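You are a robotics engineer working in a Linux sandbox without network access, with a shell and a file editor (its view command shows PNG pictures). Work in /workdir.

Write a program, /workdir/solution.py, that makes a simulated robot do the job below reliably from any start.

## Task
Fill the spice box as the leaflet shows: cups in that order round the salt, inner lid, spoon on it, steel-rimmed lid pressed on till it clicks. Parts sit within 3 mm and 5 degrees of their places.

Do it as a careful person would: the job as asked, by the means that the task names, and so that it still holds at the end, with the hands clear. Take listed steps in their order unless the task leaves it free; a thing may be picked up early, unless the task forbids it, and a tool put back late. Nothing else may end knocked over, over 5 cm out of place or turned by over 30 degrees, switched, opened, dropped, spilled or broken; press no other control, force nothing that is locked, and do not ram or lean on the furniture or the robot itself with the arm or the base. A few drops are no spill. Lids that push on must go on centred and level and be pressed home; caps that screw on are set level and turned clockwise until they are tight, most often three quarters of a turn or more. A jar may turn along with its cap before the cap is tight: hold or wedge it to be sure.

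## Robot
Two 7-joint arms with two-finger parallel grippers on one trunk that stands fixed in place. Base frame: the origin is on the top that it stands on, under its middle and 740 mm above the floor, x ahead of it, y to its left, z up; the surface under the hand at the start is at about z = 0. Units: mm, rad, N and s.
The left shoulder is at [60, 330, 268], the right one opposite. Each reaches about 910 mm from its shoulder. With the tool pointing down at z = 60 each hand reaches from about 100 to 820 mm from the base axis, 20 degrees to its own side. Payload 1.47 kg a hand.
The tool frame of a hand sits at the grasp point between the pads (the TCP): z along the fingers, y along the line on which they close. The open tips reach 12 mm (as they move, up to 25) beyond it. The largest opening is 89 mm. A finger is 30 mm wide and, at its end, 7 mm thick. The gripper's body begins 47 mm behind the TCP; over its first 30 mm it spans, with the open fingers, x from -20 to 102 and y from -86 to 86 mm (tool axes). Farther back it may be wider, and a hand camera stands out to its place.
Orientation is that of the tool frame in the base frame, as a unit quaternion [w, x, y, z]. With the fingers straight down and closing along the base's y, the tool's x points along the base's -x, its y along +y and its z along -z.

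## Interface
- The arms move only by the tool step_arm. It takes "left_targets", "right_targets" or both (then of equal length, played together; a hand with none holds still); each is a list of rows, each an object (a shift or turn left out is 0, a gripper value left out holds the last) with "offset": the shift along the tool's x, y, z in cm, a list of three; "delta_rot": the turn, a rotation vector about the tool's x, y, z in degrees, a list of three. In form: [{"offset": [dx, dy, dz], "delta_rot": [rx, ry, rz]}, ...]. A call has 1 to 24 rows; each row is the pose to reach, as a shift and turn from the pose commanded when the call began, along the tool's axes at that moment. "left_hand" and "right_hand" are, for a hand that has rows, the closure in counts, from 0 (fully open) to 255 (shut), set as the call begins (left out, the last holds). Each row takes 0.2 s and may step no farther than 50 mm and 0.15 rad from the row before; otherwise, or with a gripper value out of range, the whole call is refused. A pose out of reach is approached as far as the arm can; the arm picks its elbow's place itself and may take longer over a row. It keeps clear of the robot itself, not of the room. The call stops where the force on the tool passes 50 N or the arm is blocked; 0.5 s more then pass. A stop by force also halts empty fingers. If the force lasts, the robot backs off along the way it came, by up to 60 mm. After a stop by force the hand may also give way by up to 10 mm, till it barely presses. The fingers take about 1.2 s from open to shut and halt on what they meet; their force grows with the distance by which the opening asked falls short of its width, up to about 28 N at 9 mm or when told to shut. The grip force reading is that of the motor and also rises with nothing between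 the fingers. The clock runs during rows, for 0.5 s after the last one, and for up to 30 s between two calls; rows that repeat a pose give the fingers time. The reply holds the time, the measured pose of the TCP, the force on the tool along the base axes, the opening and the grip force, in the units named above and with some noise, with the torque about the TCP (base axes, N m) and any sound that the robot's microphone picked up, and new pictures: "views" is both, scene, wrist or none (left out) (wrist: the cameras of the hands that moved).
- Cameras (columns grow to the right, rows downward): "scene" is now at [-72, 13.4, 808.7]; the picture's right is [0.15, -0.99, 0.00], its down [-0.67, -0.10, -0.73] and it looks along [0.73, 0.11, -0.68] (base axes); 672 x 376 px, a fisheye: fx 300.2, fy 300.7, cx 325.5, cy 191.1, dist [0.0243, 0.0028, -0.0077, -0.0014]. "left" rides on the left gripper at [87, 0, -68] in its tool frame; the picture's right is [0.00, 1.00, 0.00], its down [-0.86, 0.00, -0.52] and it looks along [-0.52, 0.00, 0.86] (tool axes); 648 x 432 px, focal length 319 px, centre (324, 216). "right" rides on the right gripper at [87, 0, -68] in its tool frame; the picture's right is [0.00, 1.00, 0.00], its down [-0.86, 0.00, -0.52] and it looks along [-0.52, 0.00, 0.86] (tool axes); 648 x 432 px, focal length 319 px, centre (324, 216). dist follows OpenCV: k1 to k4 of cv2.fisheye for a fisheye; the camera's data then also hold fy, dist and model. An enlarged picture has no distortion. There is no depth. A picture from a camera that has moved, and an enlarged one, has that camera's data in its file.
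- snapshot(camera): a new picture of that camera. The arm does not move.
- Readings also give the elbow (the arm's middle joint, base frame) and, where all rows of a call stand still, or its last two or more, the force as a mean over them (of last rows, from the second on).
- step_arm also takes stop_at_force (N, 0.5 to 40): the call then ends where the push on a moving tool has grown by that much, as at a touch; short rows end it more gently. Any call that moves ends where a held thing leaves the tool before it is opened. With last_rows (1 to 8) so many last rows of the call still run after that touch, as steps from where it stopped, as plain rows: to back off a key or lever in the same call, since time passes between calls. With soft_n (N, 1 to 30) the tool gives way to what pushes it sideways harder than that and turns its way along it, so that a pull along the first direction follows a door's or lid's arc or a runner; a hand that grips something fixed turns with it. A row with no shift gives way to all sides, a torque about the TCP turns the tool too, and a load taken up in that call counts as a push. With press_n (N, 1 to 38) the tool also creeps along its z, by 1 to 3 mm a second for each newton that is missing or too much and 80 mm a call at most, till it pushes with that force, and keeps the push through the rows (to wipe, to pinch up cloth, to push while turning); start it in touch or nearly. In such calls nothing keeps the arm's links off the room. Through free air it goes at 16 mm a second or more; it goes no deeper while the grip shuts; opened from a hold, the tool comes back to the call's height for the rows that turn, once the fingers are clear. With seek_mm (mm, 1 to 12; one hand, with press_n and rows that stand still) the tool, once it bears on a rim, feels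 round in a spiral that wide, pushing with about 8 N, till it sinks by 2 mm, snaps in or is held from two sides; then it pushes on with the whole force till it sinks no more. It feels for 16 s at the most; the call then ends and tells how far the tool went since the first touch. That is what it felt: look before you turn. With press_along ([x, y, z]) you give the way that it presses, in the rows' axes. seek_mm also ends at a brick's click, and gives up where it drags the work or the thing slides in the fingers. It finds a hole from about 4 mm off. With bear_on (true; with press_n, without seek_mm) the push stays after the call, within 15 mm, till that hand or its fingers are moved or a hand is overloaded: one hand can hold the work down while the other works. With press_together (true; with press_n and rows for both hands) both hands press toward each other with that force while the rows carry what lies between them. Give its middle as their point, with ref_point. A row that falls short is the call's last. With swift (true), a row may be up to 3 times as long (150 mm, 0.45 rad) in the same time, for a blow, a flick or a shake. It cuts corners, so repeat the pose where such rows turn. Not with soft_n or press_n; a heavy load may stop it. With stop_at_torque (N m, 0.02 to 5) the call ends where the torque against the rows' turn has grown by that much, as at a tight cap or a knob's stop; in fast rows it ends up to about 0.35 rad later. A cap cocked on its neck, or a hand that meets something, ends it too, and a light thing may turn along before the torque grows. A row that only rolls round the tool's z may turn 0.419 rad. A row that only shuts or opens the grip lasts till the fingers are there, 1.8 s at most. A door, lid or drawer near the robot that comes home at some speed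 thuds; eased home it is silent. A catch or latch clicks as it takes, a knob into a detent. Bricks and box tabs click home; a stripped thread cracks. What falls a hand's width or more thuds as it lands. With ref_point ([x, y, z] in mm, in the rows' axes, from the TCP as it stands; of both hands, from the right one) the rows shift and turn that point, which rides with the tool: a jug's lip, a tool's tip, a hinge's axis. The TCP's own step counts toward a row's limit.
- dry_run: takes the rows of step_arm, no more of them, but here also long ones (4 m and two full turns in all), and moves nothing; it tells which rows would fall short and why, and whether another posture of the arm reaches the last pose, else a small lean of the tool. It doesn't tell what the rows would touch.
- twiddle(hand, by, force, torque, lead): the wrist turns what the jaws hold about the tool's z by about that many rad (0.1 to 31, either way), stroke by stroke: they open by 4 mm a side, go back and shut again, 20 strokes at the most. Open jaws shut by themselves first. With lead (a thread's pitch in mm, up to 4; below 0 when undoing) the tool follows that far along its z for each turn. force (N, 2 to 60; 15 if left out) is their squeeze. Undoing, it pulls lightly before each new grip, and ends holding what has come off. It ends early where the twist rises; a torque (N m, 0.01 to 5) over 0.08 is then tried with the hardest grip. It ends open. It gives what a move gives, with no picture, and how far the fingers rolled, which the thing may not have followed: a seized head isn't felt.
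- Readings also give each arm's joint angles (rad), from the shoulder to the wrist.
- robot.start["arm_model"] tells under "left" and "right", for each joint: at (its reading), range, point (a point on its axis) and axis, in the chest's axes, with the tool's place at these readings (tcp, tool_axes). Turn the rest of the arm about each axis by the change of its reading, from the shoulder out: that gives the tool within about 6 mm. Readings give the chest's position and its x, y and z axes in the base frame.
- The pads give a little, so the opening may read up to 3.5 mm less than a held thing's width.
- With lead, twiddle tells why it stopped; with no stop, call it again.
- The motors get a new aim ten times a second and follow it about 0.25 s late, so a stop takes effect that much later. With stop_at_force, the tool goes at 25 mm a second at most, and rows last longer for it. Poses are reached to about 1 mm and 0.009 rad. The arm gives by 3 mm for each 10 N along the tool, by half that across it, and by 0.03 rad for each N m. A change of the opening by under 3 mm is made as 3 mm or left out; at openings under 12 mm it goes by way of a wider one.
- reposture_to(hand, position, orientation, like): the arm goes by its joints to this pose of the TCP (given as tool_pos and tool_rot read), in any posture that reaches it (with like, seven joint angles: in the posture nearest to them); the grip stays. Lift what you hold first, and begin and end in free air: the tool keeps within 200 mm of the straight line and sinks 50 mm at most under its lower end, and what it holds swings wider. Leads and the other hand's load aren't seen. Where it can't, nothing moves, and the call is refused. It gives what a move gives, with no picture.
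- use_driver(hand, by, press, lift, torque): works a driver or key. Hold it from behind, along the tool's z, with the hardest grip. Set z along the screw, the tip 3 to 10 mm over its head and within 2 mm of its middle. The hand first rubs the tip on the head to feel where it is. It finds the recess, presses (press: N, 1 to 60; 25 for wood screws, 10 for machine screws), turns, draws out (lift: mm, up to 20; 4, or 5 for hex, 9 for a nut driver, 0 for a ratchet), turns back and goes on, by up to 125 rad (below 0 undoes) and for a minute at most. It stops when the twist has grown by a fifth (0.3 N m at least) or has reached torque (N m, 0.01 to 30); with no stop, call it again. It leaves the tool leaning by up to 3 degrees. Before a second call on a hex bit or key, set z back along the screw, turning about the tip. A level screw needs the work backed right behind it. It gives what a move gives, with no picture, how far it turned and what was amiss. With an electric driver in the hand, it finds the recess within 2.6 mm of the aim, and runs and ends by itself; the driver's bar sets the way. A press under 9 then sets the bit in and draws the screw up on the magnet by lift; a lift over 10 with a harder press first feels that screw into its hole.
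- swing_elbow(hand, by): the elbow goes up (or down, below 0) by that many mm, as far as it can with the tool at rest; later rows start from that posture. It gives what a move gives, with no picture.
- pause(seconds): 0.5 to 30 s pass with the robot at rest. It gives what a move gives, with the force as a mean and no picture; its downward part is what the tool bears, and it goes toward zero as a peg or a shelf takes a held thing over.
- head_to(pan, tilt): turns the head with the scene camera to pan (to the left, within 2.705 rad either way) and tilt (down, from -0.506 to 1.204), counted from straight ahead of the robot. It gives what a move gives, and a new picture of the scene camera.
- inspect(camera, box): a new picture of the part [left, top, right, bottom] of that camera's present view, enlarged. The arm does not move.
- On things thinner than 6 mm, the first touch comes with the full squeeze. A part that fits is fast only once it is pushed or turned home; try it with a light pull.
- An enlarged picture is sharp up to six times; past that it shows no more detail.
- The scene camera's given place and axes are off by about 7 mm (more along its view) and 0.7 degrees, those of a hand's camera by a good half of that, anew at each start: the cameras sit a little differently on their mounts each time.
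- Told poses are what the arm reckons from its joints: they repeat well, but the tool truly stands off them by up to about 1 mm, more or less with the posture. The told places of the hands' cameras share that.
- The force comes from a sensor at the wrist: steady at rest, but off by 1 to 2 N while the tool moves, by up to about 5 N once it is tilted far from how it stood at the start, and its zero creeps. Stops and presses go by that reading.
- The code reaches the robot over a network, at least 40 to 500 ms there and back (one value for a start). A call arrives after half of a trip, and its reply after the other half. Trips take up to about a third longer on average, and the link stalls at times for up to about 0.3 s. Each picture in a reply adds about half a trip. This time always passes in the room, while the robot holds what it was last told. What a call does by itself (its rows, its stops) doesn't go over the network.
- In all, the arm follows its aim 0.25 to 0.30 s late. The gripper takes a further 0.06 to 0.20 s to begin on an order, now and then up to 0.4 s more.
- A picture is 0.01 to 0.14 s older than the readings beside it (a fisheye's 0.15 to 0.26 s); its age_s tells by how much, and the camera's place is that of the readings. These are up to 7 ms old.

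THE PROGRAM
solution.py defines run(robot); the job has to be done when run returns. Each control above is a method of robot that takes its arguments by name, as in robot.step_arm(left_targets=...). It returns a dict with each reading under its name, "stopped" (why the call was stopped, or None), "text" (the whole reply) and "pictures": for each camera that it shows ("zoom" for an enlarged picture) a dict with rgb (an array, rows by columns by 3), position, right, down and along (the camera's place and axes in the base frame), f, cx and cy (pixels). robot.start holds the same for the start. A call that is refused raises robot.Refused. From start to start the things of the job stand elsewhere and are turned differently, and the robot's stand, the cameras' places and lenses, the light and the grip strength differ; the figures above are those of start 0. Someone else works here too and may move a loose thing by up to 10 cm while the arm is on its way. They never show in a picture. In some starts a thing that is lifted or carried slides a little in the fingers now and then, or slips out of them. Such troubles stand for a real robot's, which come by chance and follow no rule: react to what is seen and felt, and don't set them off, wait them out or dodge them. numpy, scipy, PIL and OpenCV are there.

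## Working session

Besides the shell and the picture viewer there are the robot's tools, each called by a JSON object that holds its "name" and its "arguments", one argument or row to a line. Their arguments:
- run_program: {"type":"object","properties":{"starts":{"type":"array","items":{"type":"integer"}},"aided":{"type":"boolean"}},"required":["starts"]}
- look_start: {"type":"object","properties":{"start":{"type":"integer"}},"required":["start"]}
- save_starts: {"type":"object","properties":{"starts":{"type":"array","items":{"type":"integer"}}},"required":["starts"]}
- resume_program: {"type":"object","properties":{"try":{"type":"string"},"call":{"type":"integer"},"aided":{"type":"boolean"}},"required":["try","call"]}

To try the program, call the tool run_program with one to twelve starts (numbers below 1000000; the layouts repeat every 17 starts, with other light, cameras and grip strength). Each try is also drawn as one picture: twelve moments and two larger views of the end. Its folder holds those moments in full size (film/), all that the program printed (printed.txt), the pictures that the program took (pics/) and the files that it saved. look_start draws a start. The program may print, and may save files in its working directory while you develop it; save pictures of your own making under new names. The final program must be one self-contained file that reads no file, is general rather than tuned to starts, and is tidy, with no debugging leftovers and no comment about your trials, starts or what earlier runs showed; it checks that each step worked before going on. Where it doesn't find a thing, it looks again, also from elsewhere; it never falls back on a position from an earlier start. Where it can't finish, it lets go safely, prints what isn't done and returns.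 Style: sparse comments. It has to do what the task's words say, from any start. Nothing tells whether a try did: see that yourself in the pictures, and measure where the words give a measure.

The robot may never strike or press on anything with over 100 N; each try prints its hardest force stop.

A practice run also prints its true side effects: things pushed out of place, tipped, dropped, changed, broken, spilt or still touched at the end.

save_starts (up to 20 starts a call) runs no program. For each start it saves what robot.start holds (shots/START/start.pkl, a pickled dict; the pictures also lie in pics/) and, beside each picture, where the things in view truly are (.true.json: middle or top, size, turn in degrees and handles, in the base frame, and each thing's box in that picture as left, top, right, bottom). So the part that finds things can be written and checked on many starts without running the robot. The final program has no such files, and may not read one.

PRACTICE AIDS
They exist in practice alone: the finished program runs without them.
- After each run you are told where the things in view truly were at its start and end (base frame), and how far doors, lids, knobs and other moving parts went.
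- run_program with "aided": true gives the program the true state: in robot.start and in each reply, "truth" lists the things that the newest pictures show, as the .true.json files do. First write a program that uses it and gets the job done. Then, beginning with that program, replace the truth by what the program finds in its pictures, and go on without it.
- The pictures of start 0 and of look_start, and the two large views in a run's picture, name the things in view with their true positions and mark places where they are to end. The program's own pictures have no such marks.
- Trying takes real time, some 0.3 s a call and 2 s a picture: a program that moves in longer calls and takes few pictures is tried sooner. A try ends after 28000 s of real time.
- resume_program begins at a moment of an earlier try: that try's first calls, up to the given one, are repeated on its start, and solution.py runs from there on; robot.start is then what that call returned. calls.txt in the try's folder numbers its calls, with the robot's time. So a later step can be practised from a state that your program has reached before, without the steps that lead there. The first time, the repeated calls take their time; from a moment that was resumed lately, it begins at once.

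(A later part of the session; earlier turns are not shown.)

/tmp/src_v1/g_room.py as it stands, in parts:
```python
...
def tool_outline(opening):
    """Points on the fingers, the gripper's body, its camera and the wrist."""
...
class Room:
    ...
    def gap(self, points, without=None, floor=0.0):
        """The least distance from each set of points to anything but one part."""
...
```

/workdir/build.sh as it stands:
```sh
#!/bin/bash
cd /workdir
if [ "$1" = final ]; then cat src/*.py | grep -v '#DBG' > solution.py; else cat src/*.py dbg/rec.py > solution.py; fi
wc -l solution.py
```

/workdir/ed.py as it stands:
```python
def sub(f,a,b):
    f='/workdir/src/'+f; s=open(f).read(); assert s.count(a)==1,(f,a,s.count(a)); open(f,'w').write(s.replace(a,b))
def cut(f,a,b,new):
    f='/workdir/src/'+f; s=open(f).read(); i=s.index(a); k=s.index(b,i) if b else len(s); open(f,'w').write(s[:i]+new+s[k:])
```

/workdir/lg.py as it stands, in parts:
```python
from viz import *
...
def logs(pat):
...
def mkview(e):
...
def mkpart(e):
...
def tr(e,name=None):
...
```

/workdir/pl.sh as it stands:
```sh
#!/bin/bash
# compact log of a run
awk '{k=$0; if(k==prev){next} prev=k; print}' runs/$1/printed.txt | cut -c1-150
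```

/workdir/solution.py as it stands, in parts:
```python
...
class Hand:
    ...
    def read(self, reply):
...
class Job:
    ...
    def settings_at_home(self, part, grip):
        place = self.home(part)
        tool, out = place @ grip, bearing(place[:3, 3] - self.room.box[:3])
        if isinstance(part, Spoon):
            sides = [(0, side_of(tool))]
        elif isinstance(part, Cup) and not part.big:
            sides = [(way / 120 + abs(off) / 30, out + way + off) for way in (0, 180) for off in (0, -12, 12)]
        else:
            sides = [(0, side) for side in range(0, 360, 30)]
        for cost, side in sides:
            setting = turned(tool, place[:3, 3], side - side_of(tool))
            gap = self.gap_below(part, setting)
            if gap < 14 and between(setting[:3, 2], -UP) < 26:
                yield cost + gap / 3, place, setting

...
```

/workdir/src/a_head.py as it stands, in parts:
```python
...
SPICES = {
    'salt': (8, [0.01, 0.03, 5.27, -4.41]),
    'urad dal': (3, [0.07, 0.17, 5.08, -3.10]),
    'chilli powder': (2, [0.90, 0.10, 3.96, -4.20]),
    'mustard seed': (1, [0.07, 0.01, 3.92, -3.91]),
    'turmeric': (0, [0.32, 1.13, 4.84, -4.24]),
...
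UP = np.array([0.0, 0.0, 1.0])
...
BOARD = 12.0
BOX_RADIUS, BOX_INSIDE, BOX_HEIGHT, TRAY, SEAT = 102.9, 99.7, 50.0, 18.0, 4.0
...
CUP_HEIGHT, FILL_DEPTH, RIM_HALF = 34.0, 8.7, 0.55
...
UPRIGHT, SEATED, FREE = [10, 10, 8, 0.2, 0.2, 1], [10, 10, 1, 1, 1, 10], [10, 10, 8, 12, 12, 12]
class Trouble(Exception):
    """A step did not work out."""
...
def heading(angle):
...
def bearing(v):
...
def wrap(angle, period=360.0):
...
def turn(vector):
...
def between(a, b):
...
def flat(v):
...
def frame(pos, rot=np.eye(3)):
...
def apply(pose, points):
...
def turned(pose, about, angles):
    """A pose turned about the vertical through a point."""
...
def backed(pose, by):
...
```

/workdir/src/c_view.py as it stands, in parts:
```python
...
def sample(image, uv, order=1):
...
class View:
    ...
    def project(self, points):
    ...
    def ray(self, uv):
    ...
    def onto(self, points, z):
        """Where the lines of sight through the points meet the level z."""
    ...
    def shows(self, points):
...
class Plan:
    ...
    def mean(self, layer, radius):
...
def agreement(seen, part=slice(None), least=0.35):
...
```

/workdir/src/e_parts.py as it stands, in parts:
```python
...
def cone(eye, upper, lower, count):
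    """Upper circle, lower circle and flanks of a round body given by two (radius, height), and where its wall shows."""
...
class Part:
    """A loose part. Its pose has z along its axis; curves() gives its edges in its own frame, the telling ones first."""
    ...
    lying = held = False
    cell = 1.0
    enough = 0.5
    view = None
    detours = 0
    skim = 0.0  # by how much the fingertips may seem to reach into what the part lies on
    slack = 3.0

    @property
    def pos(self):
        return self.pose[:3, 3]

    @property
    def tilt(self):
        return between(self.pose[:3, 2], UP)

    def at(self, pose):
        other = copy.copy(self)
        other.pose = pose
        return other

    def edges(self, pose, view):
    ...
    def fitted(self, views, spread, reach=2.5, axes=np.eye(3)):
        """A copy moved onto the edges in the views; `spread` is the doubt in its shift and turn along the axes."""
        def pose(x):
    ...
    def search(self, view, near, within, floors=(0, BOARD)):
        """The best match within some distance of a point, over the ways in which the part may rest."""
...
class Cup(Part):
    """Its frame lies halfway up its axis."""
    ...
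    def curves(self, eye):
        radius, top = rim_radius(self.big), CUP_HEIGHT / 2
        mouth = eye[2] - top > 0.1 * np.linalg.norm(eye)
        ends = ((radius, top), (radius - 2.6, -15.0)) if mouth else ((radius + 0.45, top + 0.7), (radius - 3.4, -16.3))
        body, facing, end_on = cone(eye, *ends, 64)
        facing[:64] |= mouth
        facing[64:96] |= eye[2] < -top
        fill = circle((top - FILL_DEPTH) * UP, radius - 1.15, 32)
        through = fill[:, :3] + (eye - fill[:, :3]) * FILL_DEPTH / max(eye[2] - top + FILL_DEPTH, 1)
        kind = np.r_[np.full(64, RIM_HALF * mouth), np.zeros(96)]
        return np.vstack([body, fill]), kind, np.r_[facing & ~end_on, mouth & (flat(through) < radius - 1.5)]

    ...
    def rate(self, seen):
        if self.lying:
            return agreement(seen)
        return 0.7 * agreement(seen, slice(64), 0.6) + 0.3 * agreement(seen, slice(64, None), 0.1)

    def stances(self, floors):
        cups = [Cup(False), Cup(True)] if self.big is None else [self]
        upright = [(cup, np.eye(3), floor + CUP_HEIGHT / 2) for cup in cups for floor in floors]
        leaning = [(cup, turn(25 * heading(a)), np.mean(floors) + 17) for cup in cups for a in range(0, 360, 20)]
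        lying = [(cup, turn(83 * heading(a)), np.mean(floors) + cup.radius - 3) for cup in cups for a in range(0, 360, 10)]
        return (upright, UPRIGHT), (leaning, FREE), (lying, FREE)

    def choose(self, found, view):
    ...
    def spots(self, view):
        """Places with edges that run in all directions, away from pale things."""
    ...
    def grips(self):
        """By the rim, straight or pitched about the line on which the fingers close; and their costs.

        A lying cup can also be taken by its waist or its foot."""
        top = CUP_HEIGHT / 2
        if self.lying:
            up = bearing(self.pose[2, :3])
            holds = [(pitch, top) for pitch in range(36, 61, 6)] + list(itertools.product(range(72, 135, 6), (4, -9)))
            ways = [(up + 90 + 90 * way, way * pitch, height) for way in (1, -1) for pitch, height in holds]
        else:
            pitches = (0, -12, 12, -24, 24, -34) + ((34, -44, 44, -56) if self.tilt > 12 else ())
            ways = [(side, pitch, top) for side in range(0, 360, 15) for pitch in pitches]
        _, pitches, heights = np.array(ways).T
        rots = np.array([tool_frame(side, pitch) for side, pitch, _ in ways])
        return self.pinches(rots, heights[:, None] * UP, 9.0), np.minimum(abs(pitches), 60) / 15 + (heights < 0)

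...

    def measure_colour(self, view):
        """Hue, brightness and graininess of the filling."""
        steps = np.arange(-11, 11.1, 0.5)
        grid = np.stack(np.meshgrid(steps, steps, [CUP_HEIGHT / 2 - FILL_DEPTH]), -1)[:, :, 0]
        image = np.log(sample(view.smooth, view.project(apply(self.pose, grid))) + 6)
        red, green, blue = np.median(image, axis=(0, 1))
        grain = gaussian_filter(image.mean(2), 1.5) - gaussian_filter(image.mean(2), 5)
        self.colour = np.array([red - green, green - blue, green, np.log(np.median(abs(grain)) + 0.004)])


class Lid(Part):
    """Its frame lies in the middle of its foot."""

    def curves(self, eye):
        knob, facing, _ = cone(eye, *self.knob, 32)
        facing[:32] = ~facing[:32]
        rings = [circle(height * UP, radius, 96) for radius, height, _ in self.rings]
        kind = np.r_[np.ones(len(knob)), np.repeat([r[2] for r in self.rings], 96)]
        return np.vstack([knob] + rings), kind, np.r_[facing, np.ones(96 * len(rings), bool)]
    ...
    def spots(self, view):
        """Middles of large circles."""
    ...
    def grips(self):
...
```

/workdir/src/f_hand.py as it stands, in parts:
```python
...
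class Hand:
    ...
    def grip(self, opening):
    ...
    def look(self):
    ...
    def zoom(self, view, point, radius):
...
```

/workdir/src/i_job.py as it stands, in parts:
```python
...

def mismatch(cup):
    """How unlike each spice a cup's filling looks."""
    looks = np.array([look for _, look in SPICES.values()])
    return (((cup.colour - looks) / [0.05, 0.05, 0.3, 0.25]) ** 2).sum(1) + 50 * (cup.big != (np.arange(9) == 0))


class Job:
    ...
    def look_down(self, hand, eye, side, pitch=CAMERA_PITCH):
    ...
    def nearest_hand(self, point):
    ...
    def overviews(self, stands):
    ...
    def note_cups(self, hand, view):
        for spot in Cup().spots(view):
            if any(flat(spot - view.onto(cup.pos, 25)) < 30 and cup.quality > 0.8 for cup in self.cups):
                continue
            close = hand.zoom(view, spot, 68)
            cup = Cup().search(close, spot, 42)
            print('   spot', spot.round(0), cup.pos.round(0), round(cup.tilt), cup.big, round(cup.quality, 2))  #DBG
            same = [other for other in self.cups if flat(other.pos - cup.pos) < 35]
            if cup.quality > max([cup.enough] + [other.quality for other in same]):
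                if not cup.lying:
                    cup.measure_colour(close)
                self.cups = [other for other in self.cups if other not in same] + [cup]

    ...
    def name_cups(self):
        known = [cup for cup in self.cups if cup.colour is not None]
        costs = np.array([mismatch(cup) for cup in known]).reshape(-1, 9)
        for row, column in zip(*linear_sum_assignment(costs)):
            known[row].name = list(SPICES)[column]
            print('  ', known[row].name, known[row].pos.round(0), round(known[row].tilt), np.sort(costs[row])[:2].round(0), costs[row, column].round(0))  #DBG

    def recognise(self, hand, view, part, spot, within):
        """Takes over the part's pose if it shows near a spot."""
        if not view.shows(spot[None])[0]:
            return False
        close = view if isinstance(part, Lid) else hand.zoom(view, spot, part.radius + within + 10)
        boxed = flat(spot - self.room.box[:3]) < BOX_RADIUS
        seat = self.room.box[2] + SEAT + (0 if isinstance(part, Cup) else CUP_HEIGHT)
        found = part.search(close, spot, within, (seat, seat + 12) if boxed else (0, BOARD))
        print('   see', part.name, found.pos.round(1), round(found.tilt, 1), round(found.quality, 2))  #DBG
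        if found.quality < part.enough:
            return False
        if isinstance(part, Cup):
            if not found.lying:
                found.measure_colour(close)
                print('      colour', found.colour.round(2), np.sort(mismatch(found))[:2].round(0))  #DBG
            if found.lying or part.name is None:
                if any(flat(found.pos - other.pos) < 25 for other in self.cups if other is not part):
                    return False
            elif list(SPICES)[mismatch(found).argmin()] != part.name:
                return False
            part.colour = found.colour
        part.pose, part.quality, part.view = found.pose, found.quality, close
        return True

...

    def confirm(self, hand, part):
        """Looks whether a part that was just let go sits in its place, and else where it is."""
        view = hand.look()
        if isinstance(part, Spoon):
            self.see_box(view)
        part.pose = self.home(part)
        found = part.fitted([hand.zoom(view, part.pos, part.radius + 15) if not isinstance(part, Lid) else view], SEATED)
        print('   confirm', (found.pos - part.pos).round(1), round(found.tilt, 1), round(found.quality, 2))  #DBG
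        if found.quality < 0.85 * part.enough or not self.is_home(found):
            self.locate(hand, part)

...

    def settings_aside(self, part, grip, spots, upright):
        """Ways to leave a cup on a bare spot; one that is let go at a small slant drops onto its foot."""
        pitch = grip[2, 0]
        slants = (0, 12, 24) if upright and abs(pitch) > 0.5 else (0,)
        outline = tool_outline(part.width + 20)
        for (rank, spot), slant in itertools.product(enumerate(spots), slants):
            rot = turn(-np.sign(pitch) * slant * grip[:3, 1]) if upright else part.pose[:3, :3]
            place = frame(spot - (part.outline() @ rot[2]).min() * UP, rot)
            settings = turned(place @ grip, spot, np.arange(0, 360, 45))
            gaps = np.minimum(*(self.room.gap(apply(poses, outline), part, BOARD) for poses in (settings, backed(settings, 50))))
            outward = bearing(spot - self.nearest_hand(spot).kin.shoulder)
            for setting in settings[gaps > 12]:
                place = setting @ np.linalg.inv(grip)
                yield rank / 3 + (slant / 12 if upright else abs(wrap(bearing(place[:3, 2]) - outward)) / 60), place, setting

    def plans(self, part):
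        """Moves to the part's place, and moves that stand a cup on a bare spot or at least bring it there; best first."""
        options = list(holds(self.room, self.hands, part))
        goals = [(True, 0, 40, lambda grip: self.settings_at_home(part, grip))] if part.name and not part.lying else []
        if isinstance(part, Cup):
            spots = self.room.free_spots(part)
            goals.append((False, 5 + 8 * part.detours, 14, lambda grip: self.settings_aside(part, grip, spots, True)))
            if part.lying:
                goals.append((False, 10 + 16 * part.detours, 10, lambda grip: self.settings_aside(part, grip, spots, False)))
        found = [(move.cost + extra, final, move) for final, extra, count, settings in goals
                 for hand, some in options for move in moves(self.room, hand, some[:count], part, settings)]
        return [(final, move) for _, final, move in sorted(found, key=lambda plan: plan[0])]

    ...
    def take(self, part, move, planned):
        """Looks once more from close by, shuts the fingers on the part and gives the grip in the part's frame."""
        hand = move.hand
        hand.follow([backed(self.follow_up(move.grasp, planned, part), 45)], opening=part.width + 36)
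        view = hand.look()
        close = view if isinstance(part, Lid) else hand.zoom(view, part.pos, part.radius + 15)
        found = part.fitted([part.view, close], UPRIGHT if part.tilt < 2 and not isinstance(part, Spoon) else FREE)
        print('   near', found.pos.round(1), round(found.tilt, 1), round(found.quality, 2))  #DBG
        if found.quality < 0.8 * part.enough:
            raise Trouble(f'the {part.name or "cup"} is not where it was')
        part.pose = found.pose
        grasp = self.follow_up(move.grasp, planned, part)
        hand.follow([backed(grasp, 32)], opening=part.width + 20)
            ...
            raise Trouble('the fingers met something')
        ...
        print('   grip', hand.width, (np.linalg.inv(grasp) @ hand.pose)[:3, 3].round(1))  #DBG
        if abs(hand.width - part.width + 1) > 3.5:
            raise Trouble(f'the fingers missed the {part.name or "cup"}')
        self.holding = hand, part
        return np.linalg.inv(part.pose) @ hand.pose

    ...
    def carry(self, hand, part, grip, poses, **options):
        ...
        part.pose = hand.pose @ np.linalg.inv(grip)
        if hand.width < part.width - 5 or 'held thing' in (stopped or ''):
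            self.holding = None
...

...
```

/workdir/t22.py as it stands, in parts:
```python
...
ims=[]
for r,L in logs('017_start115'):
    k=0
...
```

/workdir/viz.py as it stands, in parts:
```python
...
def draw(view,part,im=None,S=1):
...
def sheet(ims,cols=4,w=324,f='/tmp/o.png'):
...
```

View /tmp/o.png

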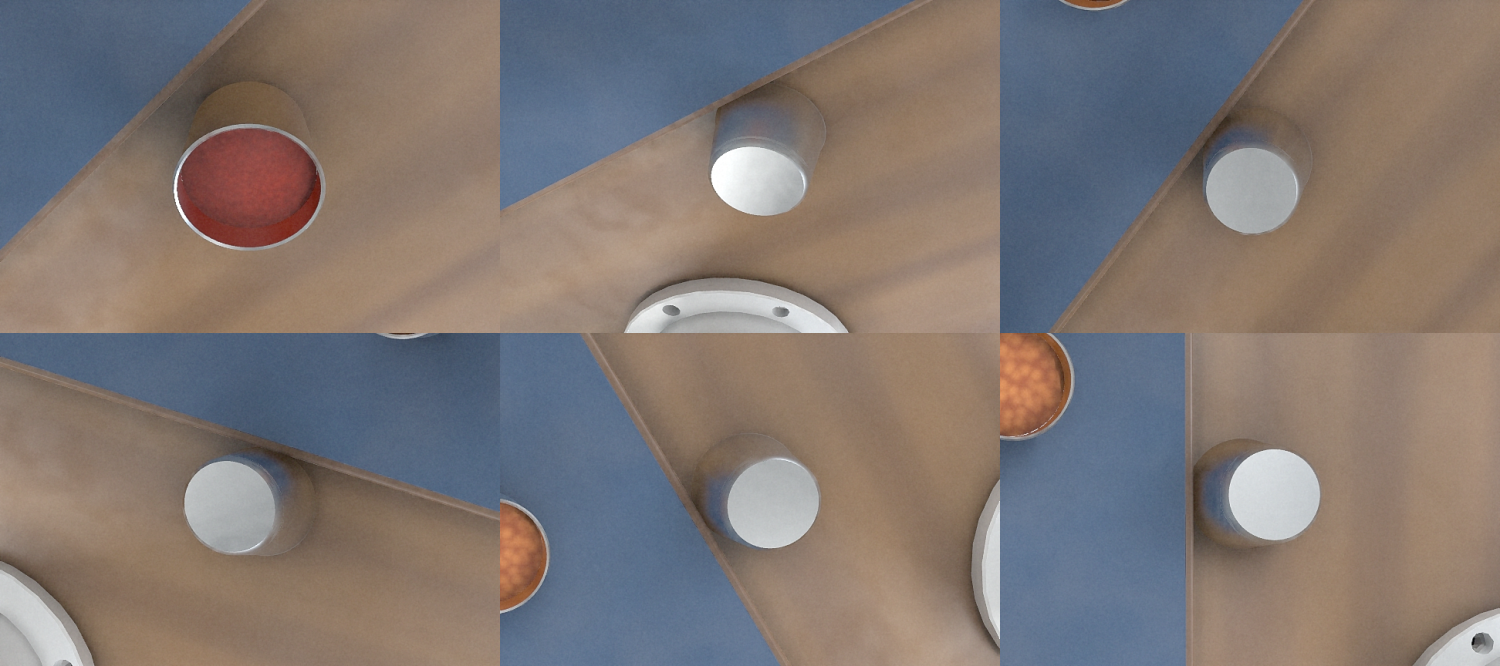

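```bash
cd /workdir && grep -H 'in hand' runs/017_*/printed.txt | python3 -c "
import sys,re
import numpy as np
A=[]
for l in sys.stdin:
    v=[float(x) for x in re.findall(r'-?\d+\.?\d*',l.split('in hand')[1])]; A.append(v)
    if max(abs(v[0]),abs(v[2]))>2.6 or v[3]>4 or v[4]<0.6: print(l.strip()[9:18],v)
print(len(A),np.mean(A,0),np.std(A,0))
"; cat > t23.py <<'E'
from lg import *
for r,L in logs(sys.argv[1]):
    for a,b in zip(L,L[1:]):
        if a['stack'][1]=='take' and b['stack'][:3]==['look','locate','work_on']:
            n=a['part']['name'] or 'urad dal'; t0=tr(a,n); t1=[tr(e,n) for e in L if e['t']>=b['t'] and tr(e,n)][0]
            print(r[9:],n,'t',a['t'],'from',t0['centre'],t0['tilt'],'tool',b['pose'][:3,3],'belief',b['part']['pose'][:3,3],'to',t1['centre'],t1['tilt'])
E
python3 t23.py '01[67]_*'; grep -h -A1 'down' runs/017_*/printed.txt | grep down | awk '$2>2.5' | cut -c1-60; grep -h 'Trying' runs/017_*/printed.txt | sort | uniq -c; ./pl.sh 017_start114 | grep -A22 'slipped out' | tail -28
```

```text
105 [-0.55047619  0.15333333  0.44        0.68761905  0.86914286] [0.82058328 0.69871537 0.73944638 0.53178858 0.07102132]
102 urad dal t 131.3 from [179.0, -331.0, 17.0] 0 tool [ 239.9 -349.6  175.7] belief [ 192.63 -336.56   25.  ] to [183.0, -333.0, 23.0] 25
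103 chilli powder t 166.1 from [254.0, 79.0, 29.0] 0 tool [273.1  47.6 175. ] belief [272.13  48.11  25.  ] to [218.0, 82.0, 32.0] 84
111 chilli powder t 160.0 from [244.0, 265.0, 29.0] 0 tool [275.  302.6 175.1] belief [258.29 318.85  28.23] to [244.0, 265.0, 29.0] 0
112 turmeric t 229.9 from [179.0, -39.0, 17.0] 0 tool [214.  -56.  175.3] belief [214.24 -54.13  25.  ] to [170.0, -69.0, 17.0] 0
114 coriander seed t 233.2 from [177.0, -424.0, 17.0] 0 tool [ 286.6 -386.1  174.3] belief [ 286.76 -385.34   25.  ] to [250.0, -440.0, 32.0] 84
114 inner lid t 389.6 from [420.0, 195.0, 22.0] 0 tool [410.9 103.1 175.3] belief [411.11 102.86  25.  ] to [417.0, 161.0, 22.0] 0
115 chilli powder t 172.8 from [171.0, 179.0, 17.0] 0 tool [209.2 142.9 175.2] belief [197.97 149.03  25.  ] to [178.0, 223.0, 17.0] 180
116 chilli powder t 158.8 from [168.0, 135.0, 17.0] 0 tool [280.9 -38.2 175.4] belief [281.45 -25.47  25.  ] to [214.0, 26.0, 32.0] 84
118 urad dal t 161.3 from [223.0, -518.0, 20.0] 83 tool [ 249.7 -622.1  174.7] belief [ 246.7  -563.46   25.  ] to [292.0, -577.0, 20.0] 84
118 mustard seed t 306.6 from [270.0, 301.0, 29.0] 0 tool [298.4 301.  175.2] belief [270.32 301.78  29.49] to [285.0, 222.0, 29.0] 0
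118 cumin seed t 499.6 from [500.0, 0.0, 29.0] 0 tool [497.6  -0.  175.8] belief [499.3    1.05  25.  ] to [501.0, 5.0, 29.0] 0
   down 7.3 0.0 True [-0.6 -0.5] [0.1, -0.6, -0.8]
      5 Trying again: no way to take the chilli powder
      1 Trying again: the chilli powder is not where it was
      3 Trying again: the chilli powder slipped out of the fingers
      1 Trying again: the chilli powder was not found again
      6 Trying again: the coriander seed could not be lined up
      2 Trying again: the coriander seed slipped out of the fingers
      1 Trying again: the cumin seed slipped out of the fingers
      1 Trying again: the cup slipped out of the fingers
      1 Trying again: the fingers missed the mustard seed
      1 Trying again: the inner lid slipped out of the fingers
      1 Trying again: the turmeric slipped out of the fingers
      6 Trying again: the urad dal could not be lined up
      1 Trying again: the urad dal slipped out of the fingers
DONE coriander seed 304.3 [0. 0. 0.]
 plan cardamom True right 4.8 side -15 lean 1 [ 0.6  0.2  0.   2.  -0.   1.   0.9]
   see cardamom [494.1 -59.7  29.8] 0.1 0.88
      colour [-0.16  0.59  4.7  -3.04] [ 0. 68.]
--
Trying again: the inner lid slipped out of the fingers
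   see inner lid [429.3 109.3  22.4] 0.4 0.07
   see inner lid [418.3 161.8  12.5] 0.5 0.85
 plan inner lid True left 0.8 side 60 lean 1 [ 0.4 -0.2 -0.   2.4  0.   0.9  1.5]
   see inner lid [417.8 162.3  12.7] 0.3 0.73
   near [417.6 162.2  12.7] 0.3 0.58
   grip 18.1 [-0.4 -0.2  0.2]
   in hand [-0.1 -0.3  0.3] 0.3 0.79
   box 0.7 [341.31 -49.35  12.21  -0.11]
   down 0.3 0.0 True [-0.  -0.4] [0.5, 0.1, -0.1]
   confirm [ 0.  -0.9  0.1] 0.2 0.85
DONE inner lid 422.2 [0. 0. 0.]
 plan spoon True right 2.4 side -90 lean 0 [-0.4 -0.7  0.   2.8 -0.   1.   1.2]
   see spoon [ 309.  -427.7   17.4] 1.4 0.93
   near [ 308.6 -428.    19.1] 3.8 0.86
   grip 9.2 [-0.4 -0.2  0.4]
   in hand [0. 0. 0.] 0.0 0.93
   box 0.76 [340.87 -51.48  12.35  -0.44]
   down -0.2 3.4 False [-0.2 -0.7] [0.4, 0.7, -0.2]
   box 0.68 [341.27 -51.5   12.09  -0.29]
   confirm [ 0.5 -1.2 -0.6] 0.9 0.83
DONE spoon 447.4 [0. 0. 0.]
 plan steel-rimmed lid True right 0.8 side 40 lean 0 [-0.2 -0.1 -0.   2.4  0.   0.9 -0.9]
```

```bash
cd /workdir && python3 - <<'E'
from ed import *
sub('e_parts.py',"""    @property
    def rim(self):""","""    @property
    def inverted(self):
        return self.pose[2, 2] < -0.7

    @property
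    def rim(self):""")
sub('e_parts.py',"""        if self.lying:
            return agreement(seen)
""","""        if self.inverted:
            return 0.6 * agreement(seen, slice(64, 96), 0.6) + 0.4 * agreement(seen)
        if self.lying:
            return agreement(seen)
""")
sub('e_parts.py',"""        return (upright, UPRIGHT), (leaning, FREE), (lying, FREE)
""","""        inverted = [(cup, turn([180, 0, 0]), floor + CUP_HEIGHT / 2) for cup in cups for floor in floors]
        return (upright, UPRIGHT), (leaning, FREE), (lying, FREE), (inverted, FREE)
""")
sub('e_parts.py',"""        A lying cup can also be taken by its waist or its foot.\"\"\"
        top = CUP_HEIGHT / 2
        if self.lying:
""","""        A cup that has fallen over can also be taken by its waist or its foot.\"\"\"
        top = CUP_HEIGHT / 2
        if self.inverted:
            ways = list(itertools.product(range(0, 360, 15), (155, -155, 145, -145, 135, -135, 180), (-5,)))
        elif self.lying:
""")
cut('e_parts.py',"    def measure_colour(","class Lid(",'''    def colour_in(self, view):
        """Hue, brightness and graininess of the filling, if enough of it shows past the rim."""
        eye = (view.eye - self.pos) @ self.pose[:3, :3] - (CUP_HEIGHT / 2 - FILL_DEPTH) * UP
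        if self.lying or between(eye, UP) > 52:
            return None
        steps = np.arange(-10, 10.1, 0.5)
        grid = np.stack(np.meshgrid(steps, steps, [CUP_HEIGHT / 2 - FILL_DEPTH]), -1)[:, :, 0]
        grid[..., :2] -= FILL_DEPTH / 2 * eye[:2] / eye[2]
        image = np.log(sample(view.smooth, view.project(apply(self.pose, grid))) + 6)
        red, green, blue = np.median(image, axis=(0, 1))
        grain = gaussian_filter(image.mean(2), 1.5) - gaussian_filter(image.mean(2), 5)
        return np.array([red - green, green - blue, green, np.log(np.median(abs(grain)) + 0.004)])


''')
sub('i_job.py',"""def mismatch(cup):
""","""def mismatch(cup, colour):
""")
sub('i_job.py',"((cup.colour - looks)","((colour - looks)")
sub('i_job.py',"[mismatch(cup) for cup in known]","[mismatch(cup, cup.colour) for cup in known]")
sub('i_job.py',"""                if not cup.lying:
                    cup.measure_colour(close)
""","""                colours = [cup.colour_in(close)] + [other.colour for other in same]
                cup.colour = next((colour for colour in colours if colour is not None), None)
""")
cut('i_job.py',"    def recognise(","    def confirm(",'''    def sighting(self, hand, view, part, spot, within):
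        """The part as it shows near a spot; its quality is 0 if it does not."""
        if not view.shows(spot[None])[0]:
            return Part()
        close = view if isinstance(part, Lid) else hand.zoom(view, spot, part.radius + within + 10)
        floors = (0, BOARD)
        if flat(spot - self.room.box[:3]) < BOX_RADIUS:
            floors = self.room.box[2] + np.array([SEAT, TRAY, SEAT + CUP_HEIGHT] if isinstance(part, Cup)
                                                 else [SEAT + CUP_HEIGHT, BOX_HEIGHT])
        found = part.search(close, spot, within, floors)
        found.view = close
        print('   see', part.name, found.pos.round(1), round(found.tilt, 1), round(found.quality, 2))  #DBG
        if found.quality < part.enough:
            return Part()
        if isinstance(part, Cup):
            colour = found.colour_in(close)
            if colour is not None and part.name:
                costs = dict(zip(SPICES, mismatch(found, colour)))
                print('      colour', colour.round(2), round(costs[part.name]), np.sort(list(costs.values()))[:2].round(0))  #DBG
                found.quality = 1.0 * (costs[part.name] < min(costs.values()) + 2)
            elif any(np.linalg.norm(found.pos - other.pos) < 30 for other in self.cups if other is not part):
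                return Part()
            elif colour is not None:
                found.colour = colour
        return found

    def recognise(self, hand, view, part, radius):
        """Takes over the best sighting of the part where it was or within some distance."""
        best = self.sighting(hand, view, part, part.pos, 24)
        if best.quality < part.enough + 0.12:
            known = [view.onto(cup.pos, 25) for cup in self.cups if cup is not part and radius < 1000]
            for spot in sorted(part.spots(view), key=lambda spot: flat(spot - part.pos)):
                if best.quality < 0.85 and flat(spot - part.pos) < radius and all(flat(spot - at) > 15 for at in known):
                    best = max(best, self.sighting(hand, view, part, spot, 32), key=lambda found: found.quality)
        if best.quality:
            vars(part).update(vars(best))
        return best.quality > 0

    def locate(self, hand, part):
        """Finds a part again: from where the hand is, then from above, then anywhere."""
        if self.recognise(hand, hand.look(), part, 150):
            return
        hand = self.nearest_hand(part.pos)
        out = part.pos - hand.kin.shoulder
        for side in (0, 70, -70):
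            eye = (hand.kin.shoulder + np.clip(flat(out) + 70, 300, 560) * heading(bearing(out))) * [1, 1, 0] + 400 * UP
            view = self.look_down(hand, eye, bearing(out) + side, 20)
            if view and self.recognise(hand, view, part, 350):
                return
        for hand, view in self.overviews(((350, 220, -90), (350, 340, 90))):
            if self.recognise(hand, view, part, 2000):
                return
        raise Trouble(f'the {part.name or "cup"} was not found again')

''')
cut('i_job.py',"    def settings_aside(","    def plans(",'''    def settings_aside(self, part, grip, spots, tilts):
        """Ways to leave a cup on a bare spot; from a small tilt it drops onto its foot, from a large one onto its side."""
        outline = tool_outline(part.width + 20)
        for (rank, spot), tilt in itertools.product(enumerate(spots), tilts):
            if abs(between(grip[:3, 2], -UP) - tilt) > 62 or tilt and between(grip[:3, 2], -UP) < 30:
                continue
            rot = turn(-np.sign(grip[2, 0]) * tilt * grip[:3, 1])
            place = frame(spot - (part.outline() @ rot[2]).min() * UP, rot)
            settings = turned(place @ grip, spot, np.arange(0, 360, 45))
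            gaps = np.minimum(*(self.room.gap(apply(poses, outline), part, BOARD) for poses in (settings, backed(settings, 50))))
            outward = bearing(spot - self.nearest_hand(spot).kin.shoulder)
            for setting in settings[gaps > 9]:
                place = setting @ np.linalg.inv(grip)
                askew = abs(wrap(bearing(place[:3, 2]) - outward)) / 60 * (tilt > 60)
                yield rank / 3 + (tilt - tilts[0]) / 12 + askew, place, setting

''')
sub('i_job.py',"self.settings_aside(part, grip, spots, True)","self.settings_aside(part, grip, spots, (0, 12, 24))")
sub('i_job.py',"self.settings_aside(part, grip, spots, False)","self.settings_aside(part, grip, spots, (83, 95, 107))")
sub('i_job.py',"""        if abs(hand.width - part.width + 1) > 3.5:
            raise Trouble(f'the fingers missed the {part.name or "cup"}')
        self.holding = hand, part
""","""        if not -4 - 5 * part.lying < hand.width - part.width < 2.5:
            raise Trouble(f'the fingers missed the {part.name or "cup"}')
        self.holding = hand, part
""")
sub('i_job.py',"if hand.width < part.width - 5 or","if hand.width < part.width * 0.7 or")
E
./build.sh; cat > t24.py <<'E'
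from lg import *
ims=[]
for r,L in logs('017_start115'):
    for e in L:
        if e['part'] and e['part']['name']=='chilli powder' and e['stack'][0]=='zoom' and e['stack'][1]=='recognise':
            t=tr(e); v=mkview(e)
            if t and t['tilt']>100 and np.linalg.norm(v.project(np.array(t['centre']))-v.size/2)<120:
                f=mkpart(e).search(v,v.onto(v.eye+v.ray(v.size/2),25),32); print(f.pos-t['centre'],round(f.tilt),round(f.quality,2)); ims.append(draw(v,f))
            if len(ims)>7: break
sheet(ims[:8],4,400)
C=[]
for r,L in logs('01[67]_*'):
    for e in L:
        if e['part'] and e['part']['kind']=='Cup' and e['part']['name'] and e['stack'][:2]==['zoom','take'] and tr(e):
            v=mkview(e); p=mkpart(e); p=p.fitted([v],FREE if p.tilt>2 else UPRIGHT); c=p.colour_in(v)
            if c is None: continue
            m=mismatch(p,c); k=list(SPICES).index(p.name); C.append((k,m[k],np.delete(m,k).min(),*c))
C=np.array(C)
for k in range(9): s=C[C[:,0]==k]; print(list(SPICES)[k][:6],len(s),s[:,3:].mean(0),s[:,3:].std(0),'margin',(s[:,2]-s[:,1]).min().round(1))
E
python3 t24.py
```

```text
1575 solution.py
[-4.05  2.98 -3.04] 178 0.87
[ -4.28   4.92 -11.59] 177 0.84
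[-2.78  3.43 -6.99] 177 0.82
[ -4.85   4.78 -10.53] 177 0.81
[-10.63  -0.35 -17.67] 177 0.87
[3.46 7.61 5.13] 29 0.64
[-10.19  -0.2  -16.87] 177 0.84
[ 4.71  5.32 16.44] 179 0.62
salt 16 [ 0.    0.04  5.17 -4.38] [0.03 0.03 0.17 0.05] margin 58.8
urad d 12 [ 0.05  0.15  4.78 -3.03] [0.03 0.03 0.13 0.03] margin 11.0
chilli 21 [ 0.82  0.08  3.81 -4.19] [0.35 0.13 0.22 0.22] margin -518.9
mustar 17 [ 0.07  0.02  3.78 -3.86] [0.03 0.02 0.11 0.07] margin 31.3
turmer 17 [ 0.31  1.11  4.62 -4.09] [0.03 0.03 0.12 0.12] margin 165.1
corian 15 [ 0.17  0.38  4.38 -2.72] [0.04 0.02 0.16 0.06] margin 5.0
cardam 15 [-0.16  0.53  4.57 -3.12] [0.03 0.21 0.14 0.37] margin -276.1
red le 14 [ 0.63  0.51  4.3  -3.09] [0.03 0.03 0.13 0.05] margin 63.7
cumin  15 [ 0.22  0.29  4.07 -3.14] [0.03 0.02 0.12 0.03] margin 7.9
```

View /tmp/o.png

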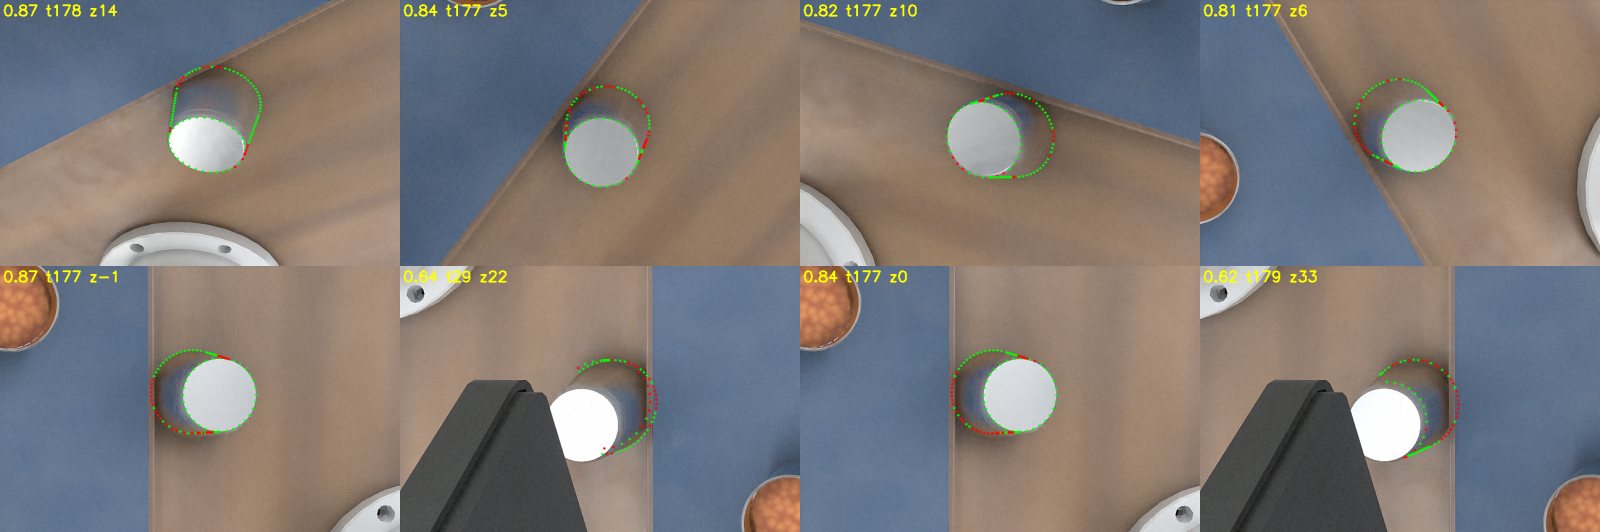

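```bash
cd /workdir && python3 - <<'E'
from ed import *
sub('e_parts.py',"""        ends = ((radius, top), (radius - 2.6, -15.0)) if mouth else ((radius + 0.45, top + 0.7), (radius - 3.4, -16.3))
        body, facing, end_on = cone(eye, *ends, 64)
""","""        foot = (radius - 4.2, -top) if between(eye, -UP) < 50 else (radius - 3.4, -16.3)
        ends = ((radius, top), (radius - 2.6, -15.0)) if mouth else ((radius + 0.45, top + 0.7), foot)
        body, facing, end_on = cone(eye, *ends, 64)
""")
sub('e_parts.py',"(inverted, FREE)","(inverted, [10, 10, 3, 8, 8, 1])")
E
sed -i '/^C=\[\]/,$d' t24.py; python3 t24.py; ./build.sh; sed -i 's/heights\[:, None\] \* UP, 9.0)/heights[:, None] * UP, np.where(heights > 10, 16.0, 9.0)[:, None])/; s/if gap < 14 and/if gap < 21 and/' solution.py; grep -n "16.0, 9.0\|gap < 21" solution.py; python3 -c "
exec(open('solution.py').read().split('# ---- development')[0])
c=Cup(False); c.pose=np.eye(4); print(c.grips()[0][0])"
```

```text
[-2.79  1.89 -1.17] 179 0.91
[-2.48  1.54 -0.89] 179 0.9
[-1.52  1.39 -0.53] 179 0.91
[-2.86  1.51 -0.46] 179 0.92
[-5.28 -0.1  -3.44] 179 0.89
[ 2.21  3.2  12.62] 178 0.66
[-5.26  0.   -3.83] 179 0.89
[ 3.95 10.5   7.7 ] 79 0.59
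1576 solution.py
679:        return self.pinches(rots, heights[:, None] * UP, np.where(heights > 10, 16.0, 9.0)[:, None]), np.minimum(abs(pitches), 60) / 15 + (heights < 0)
1284:            if gap < 21 and between(setting[:3, 2], -UP) < 26:
[[ 1.     0.     0.     0.   ]
 [ 0.    -1.     0.     0.   ]
 [ 0.     0.    -1.    24.786]
 [ 0.     0.     0.     1.   ]]
```

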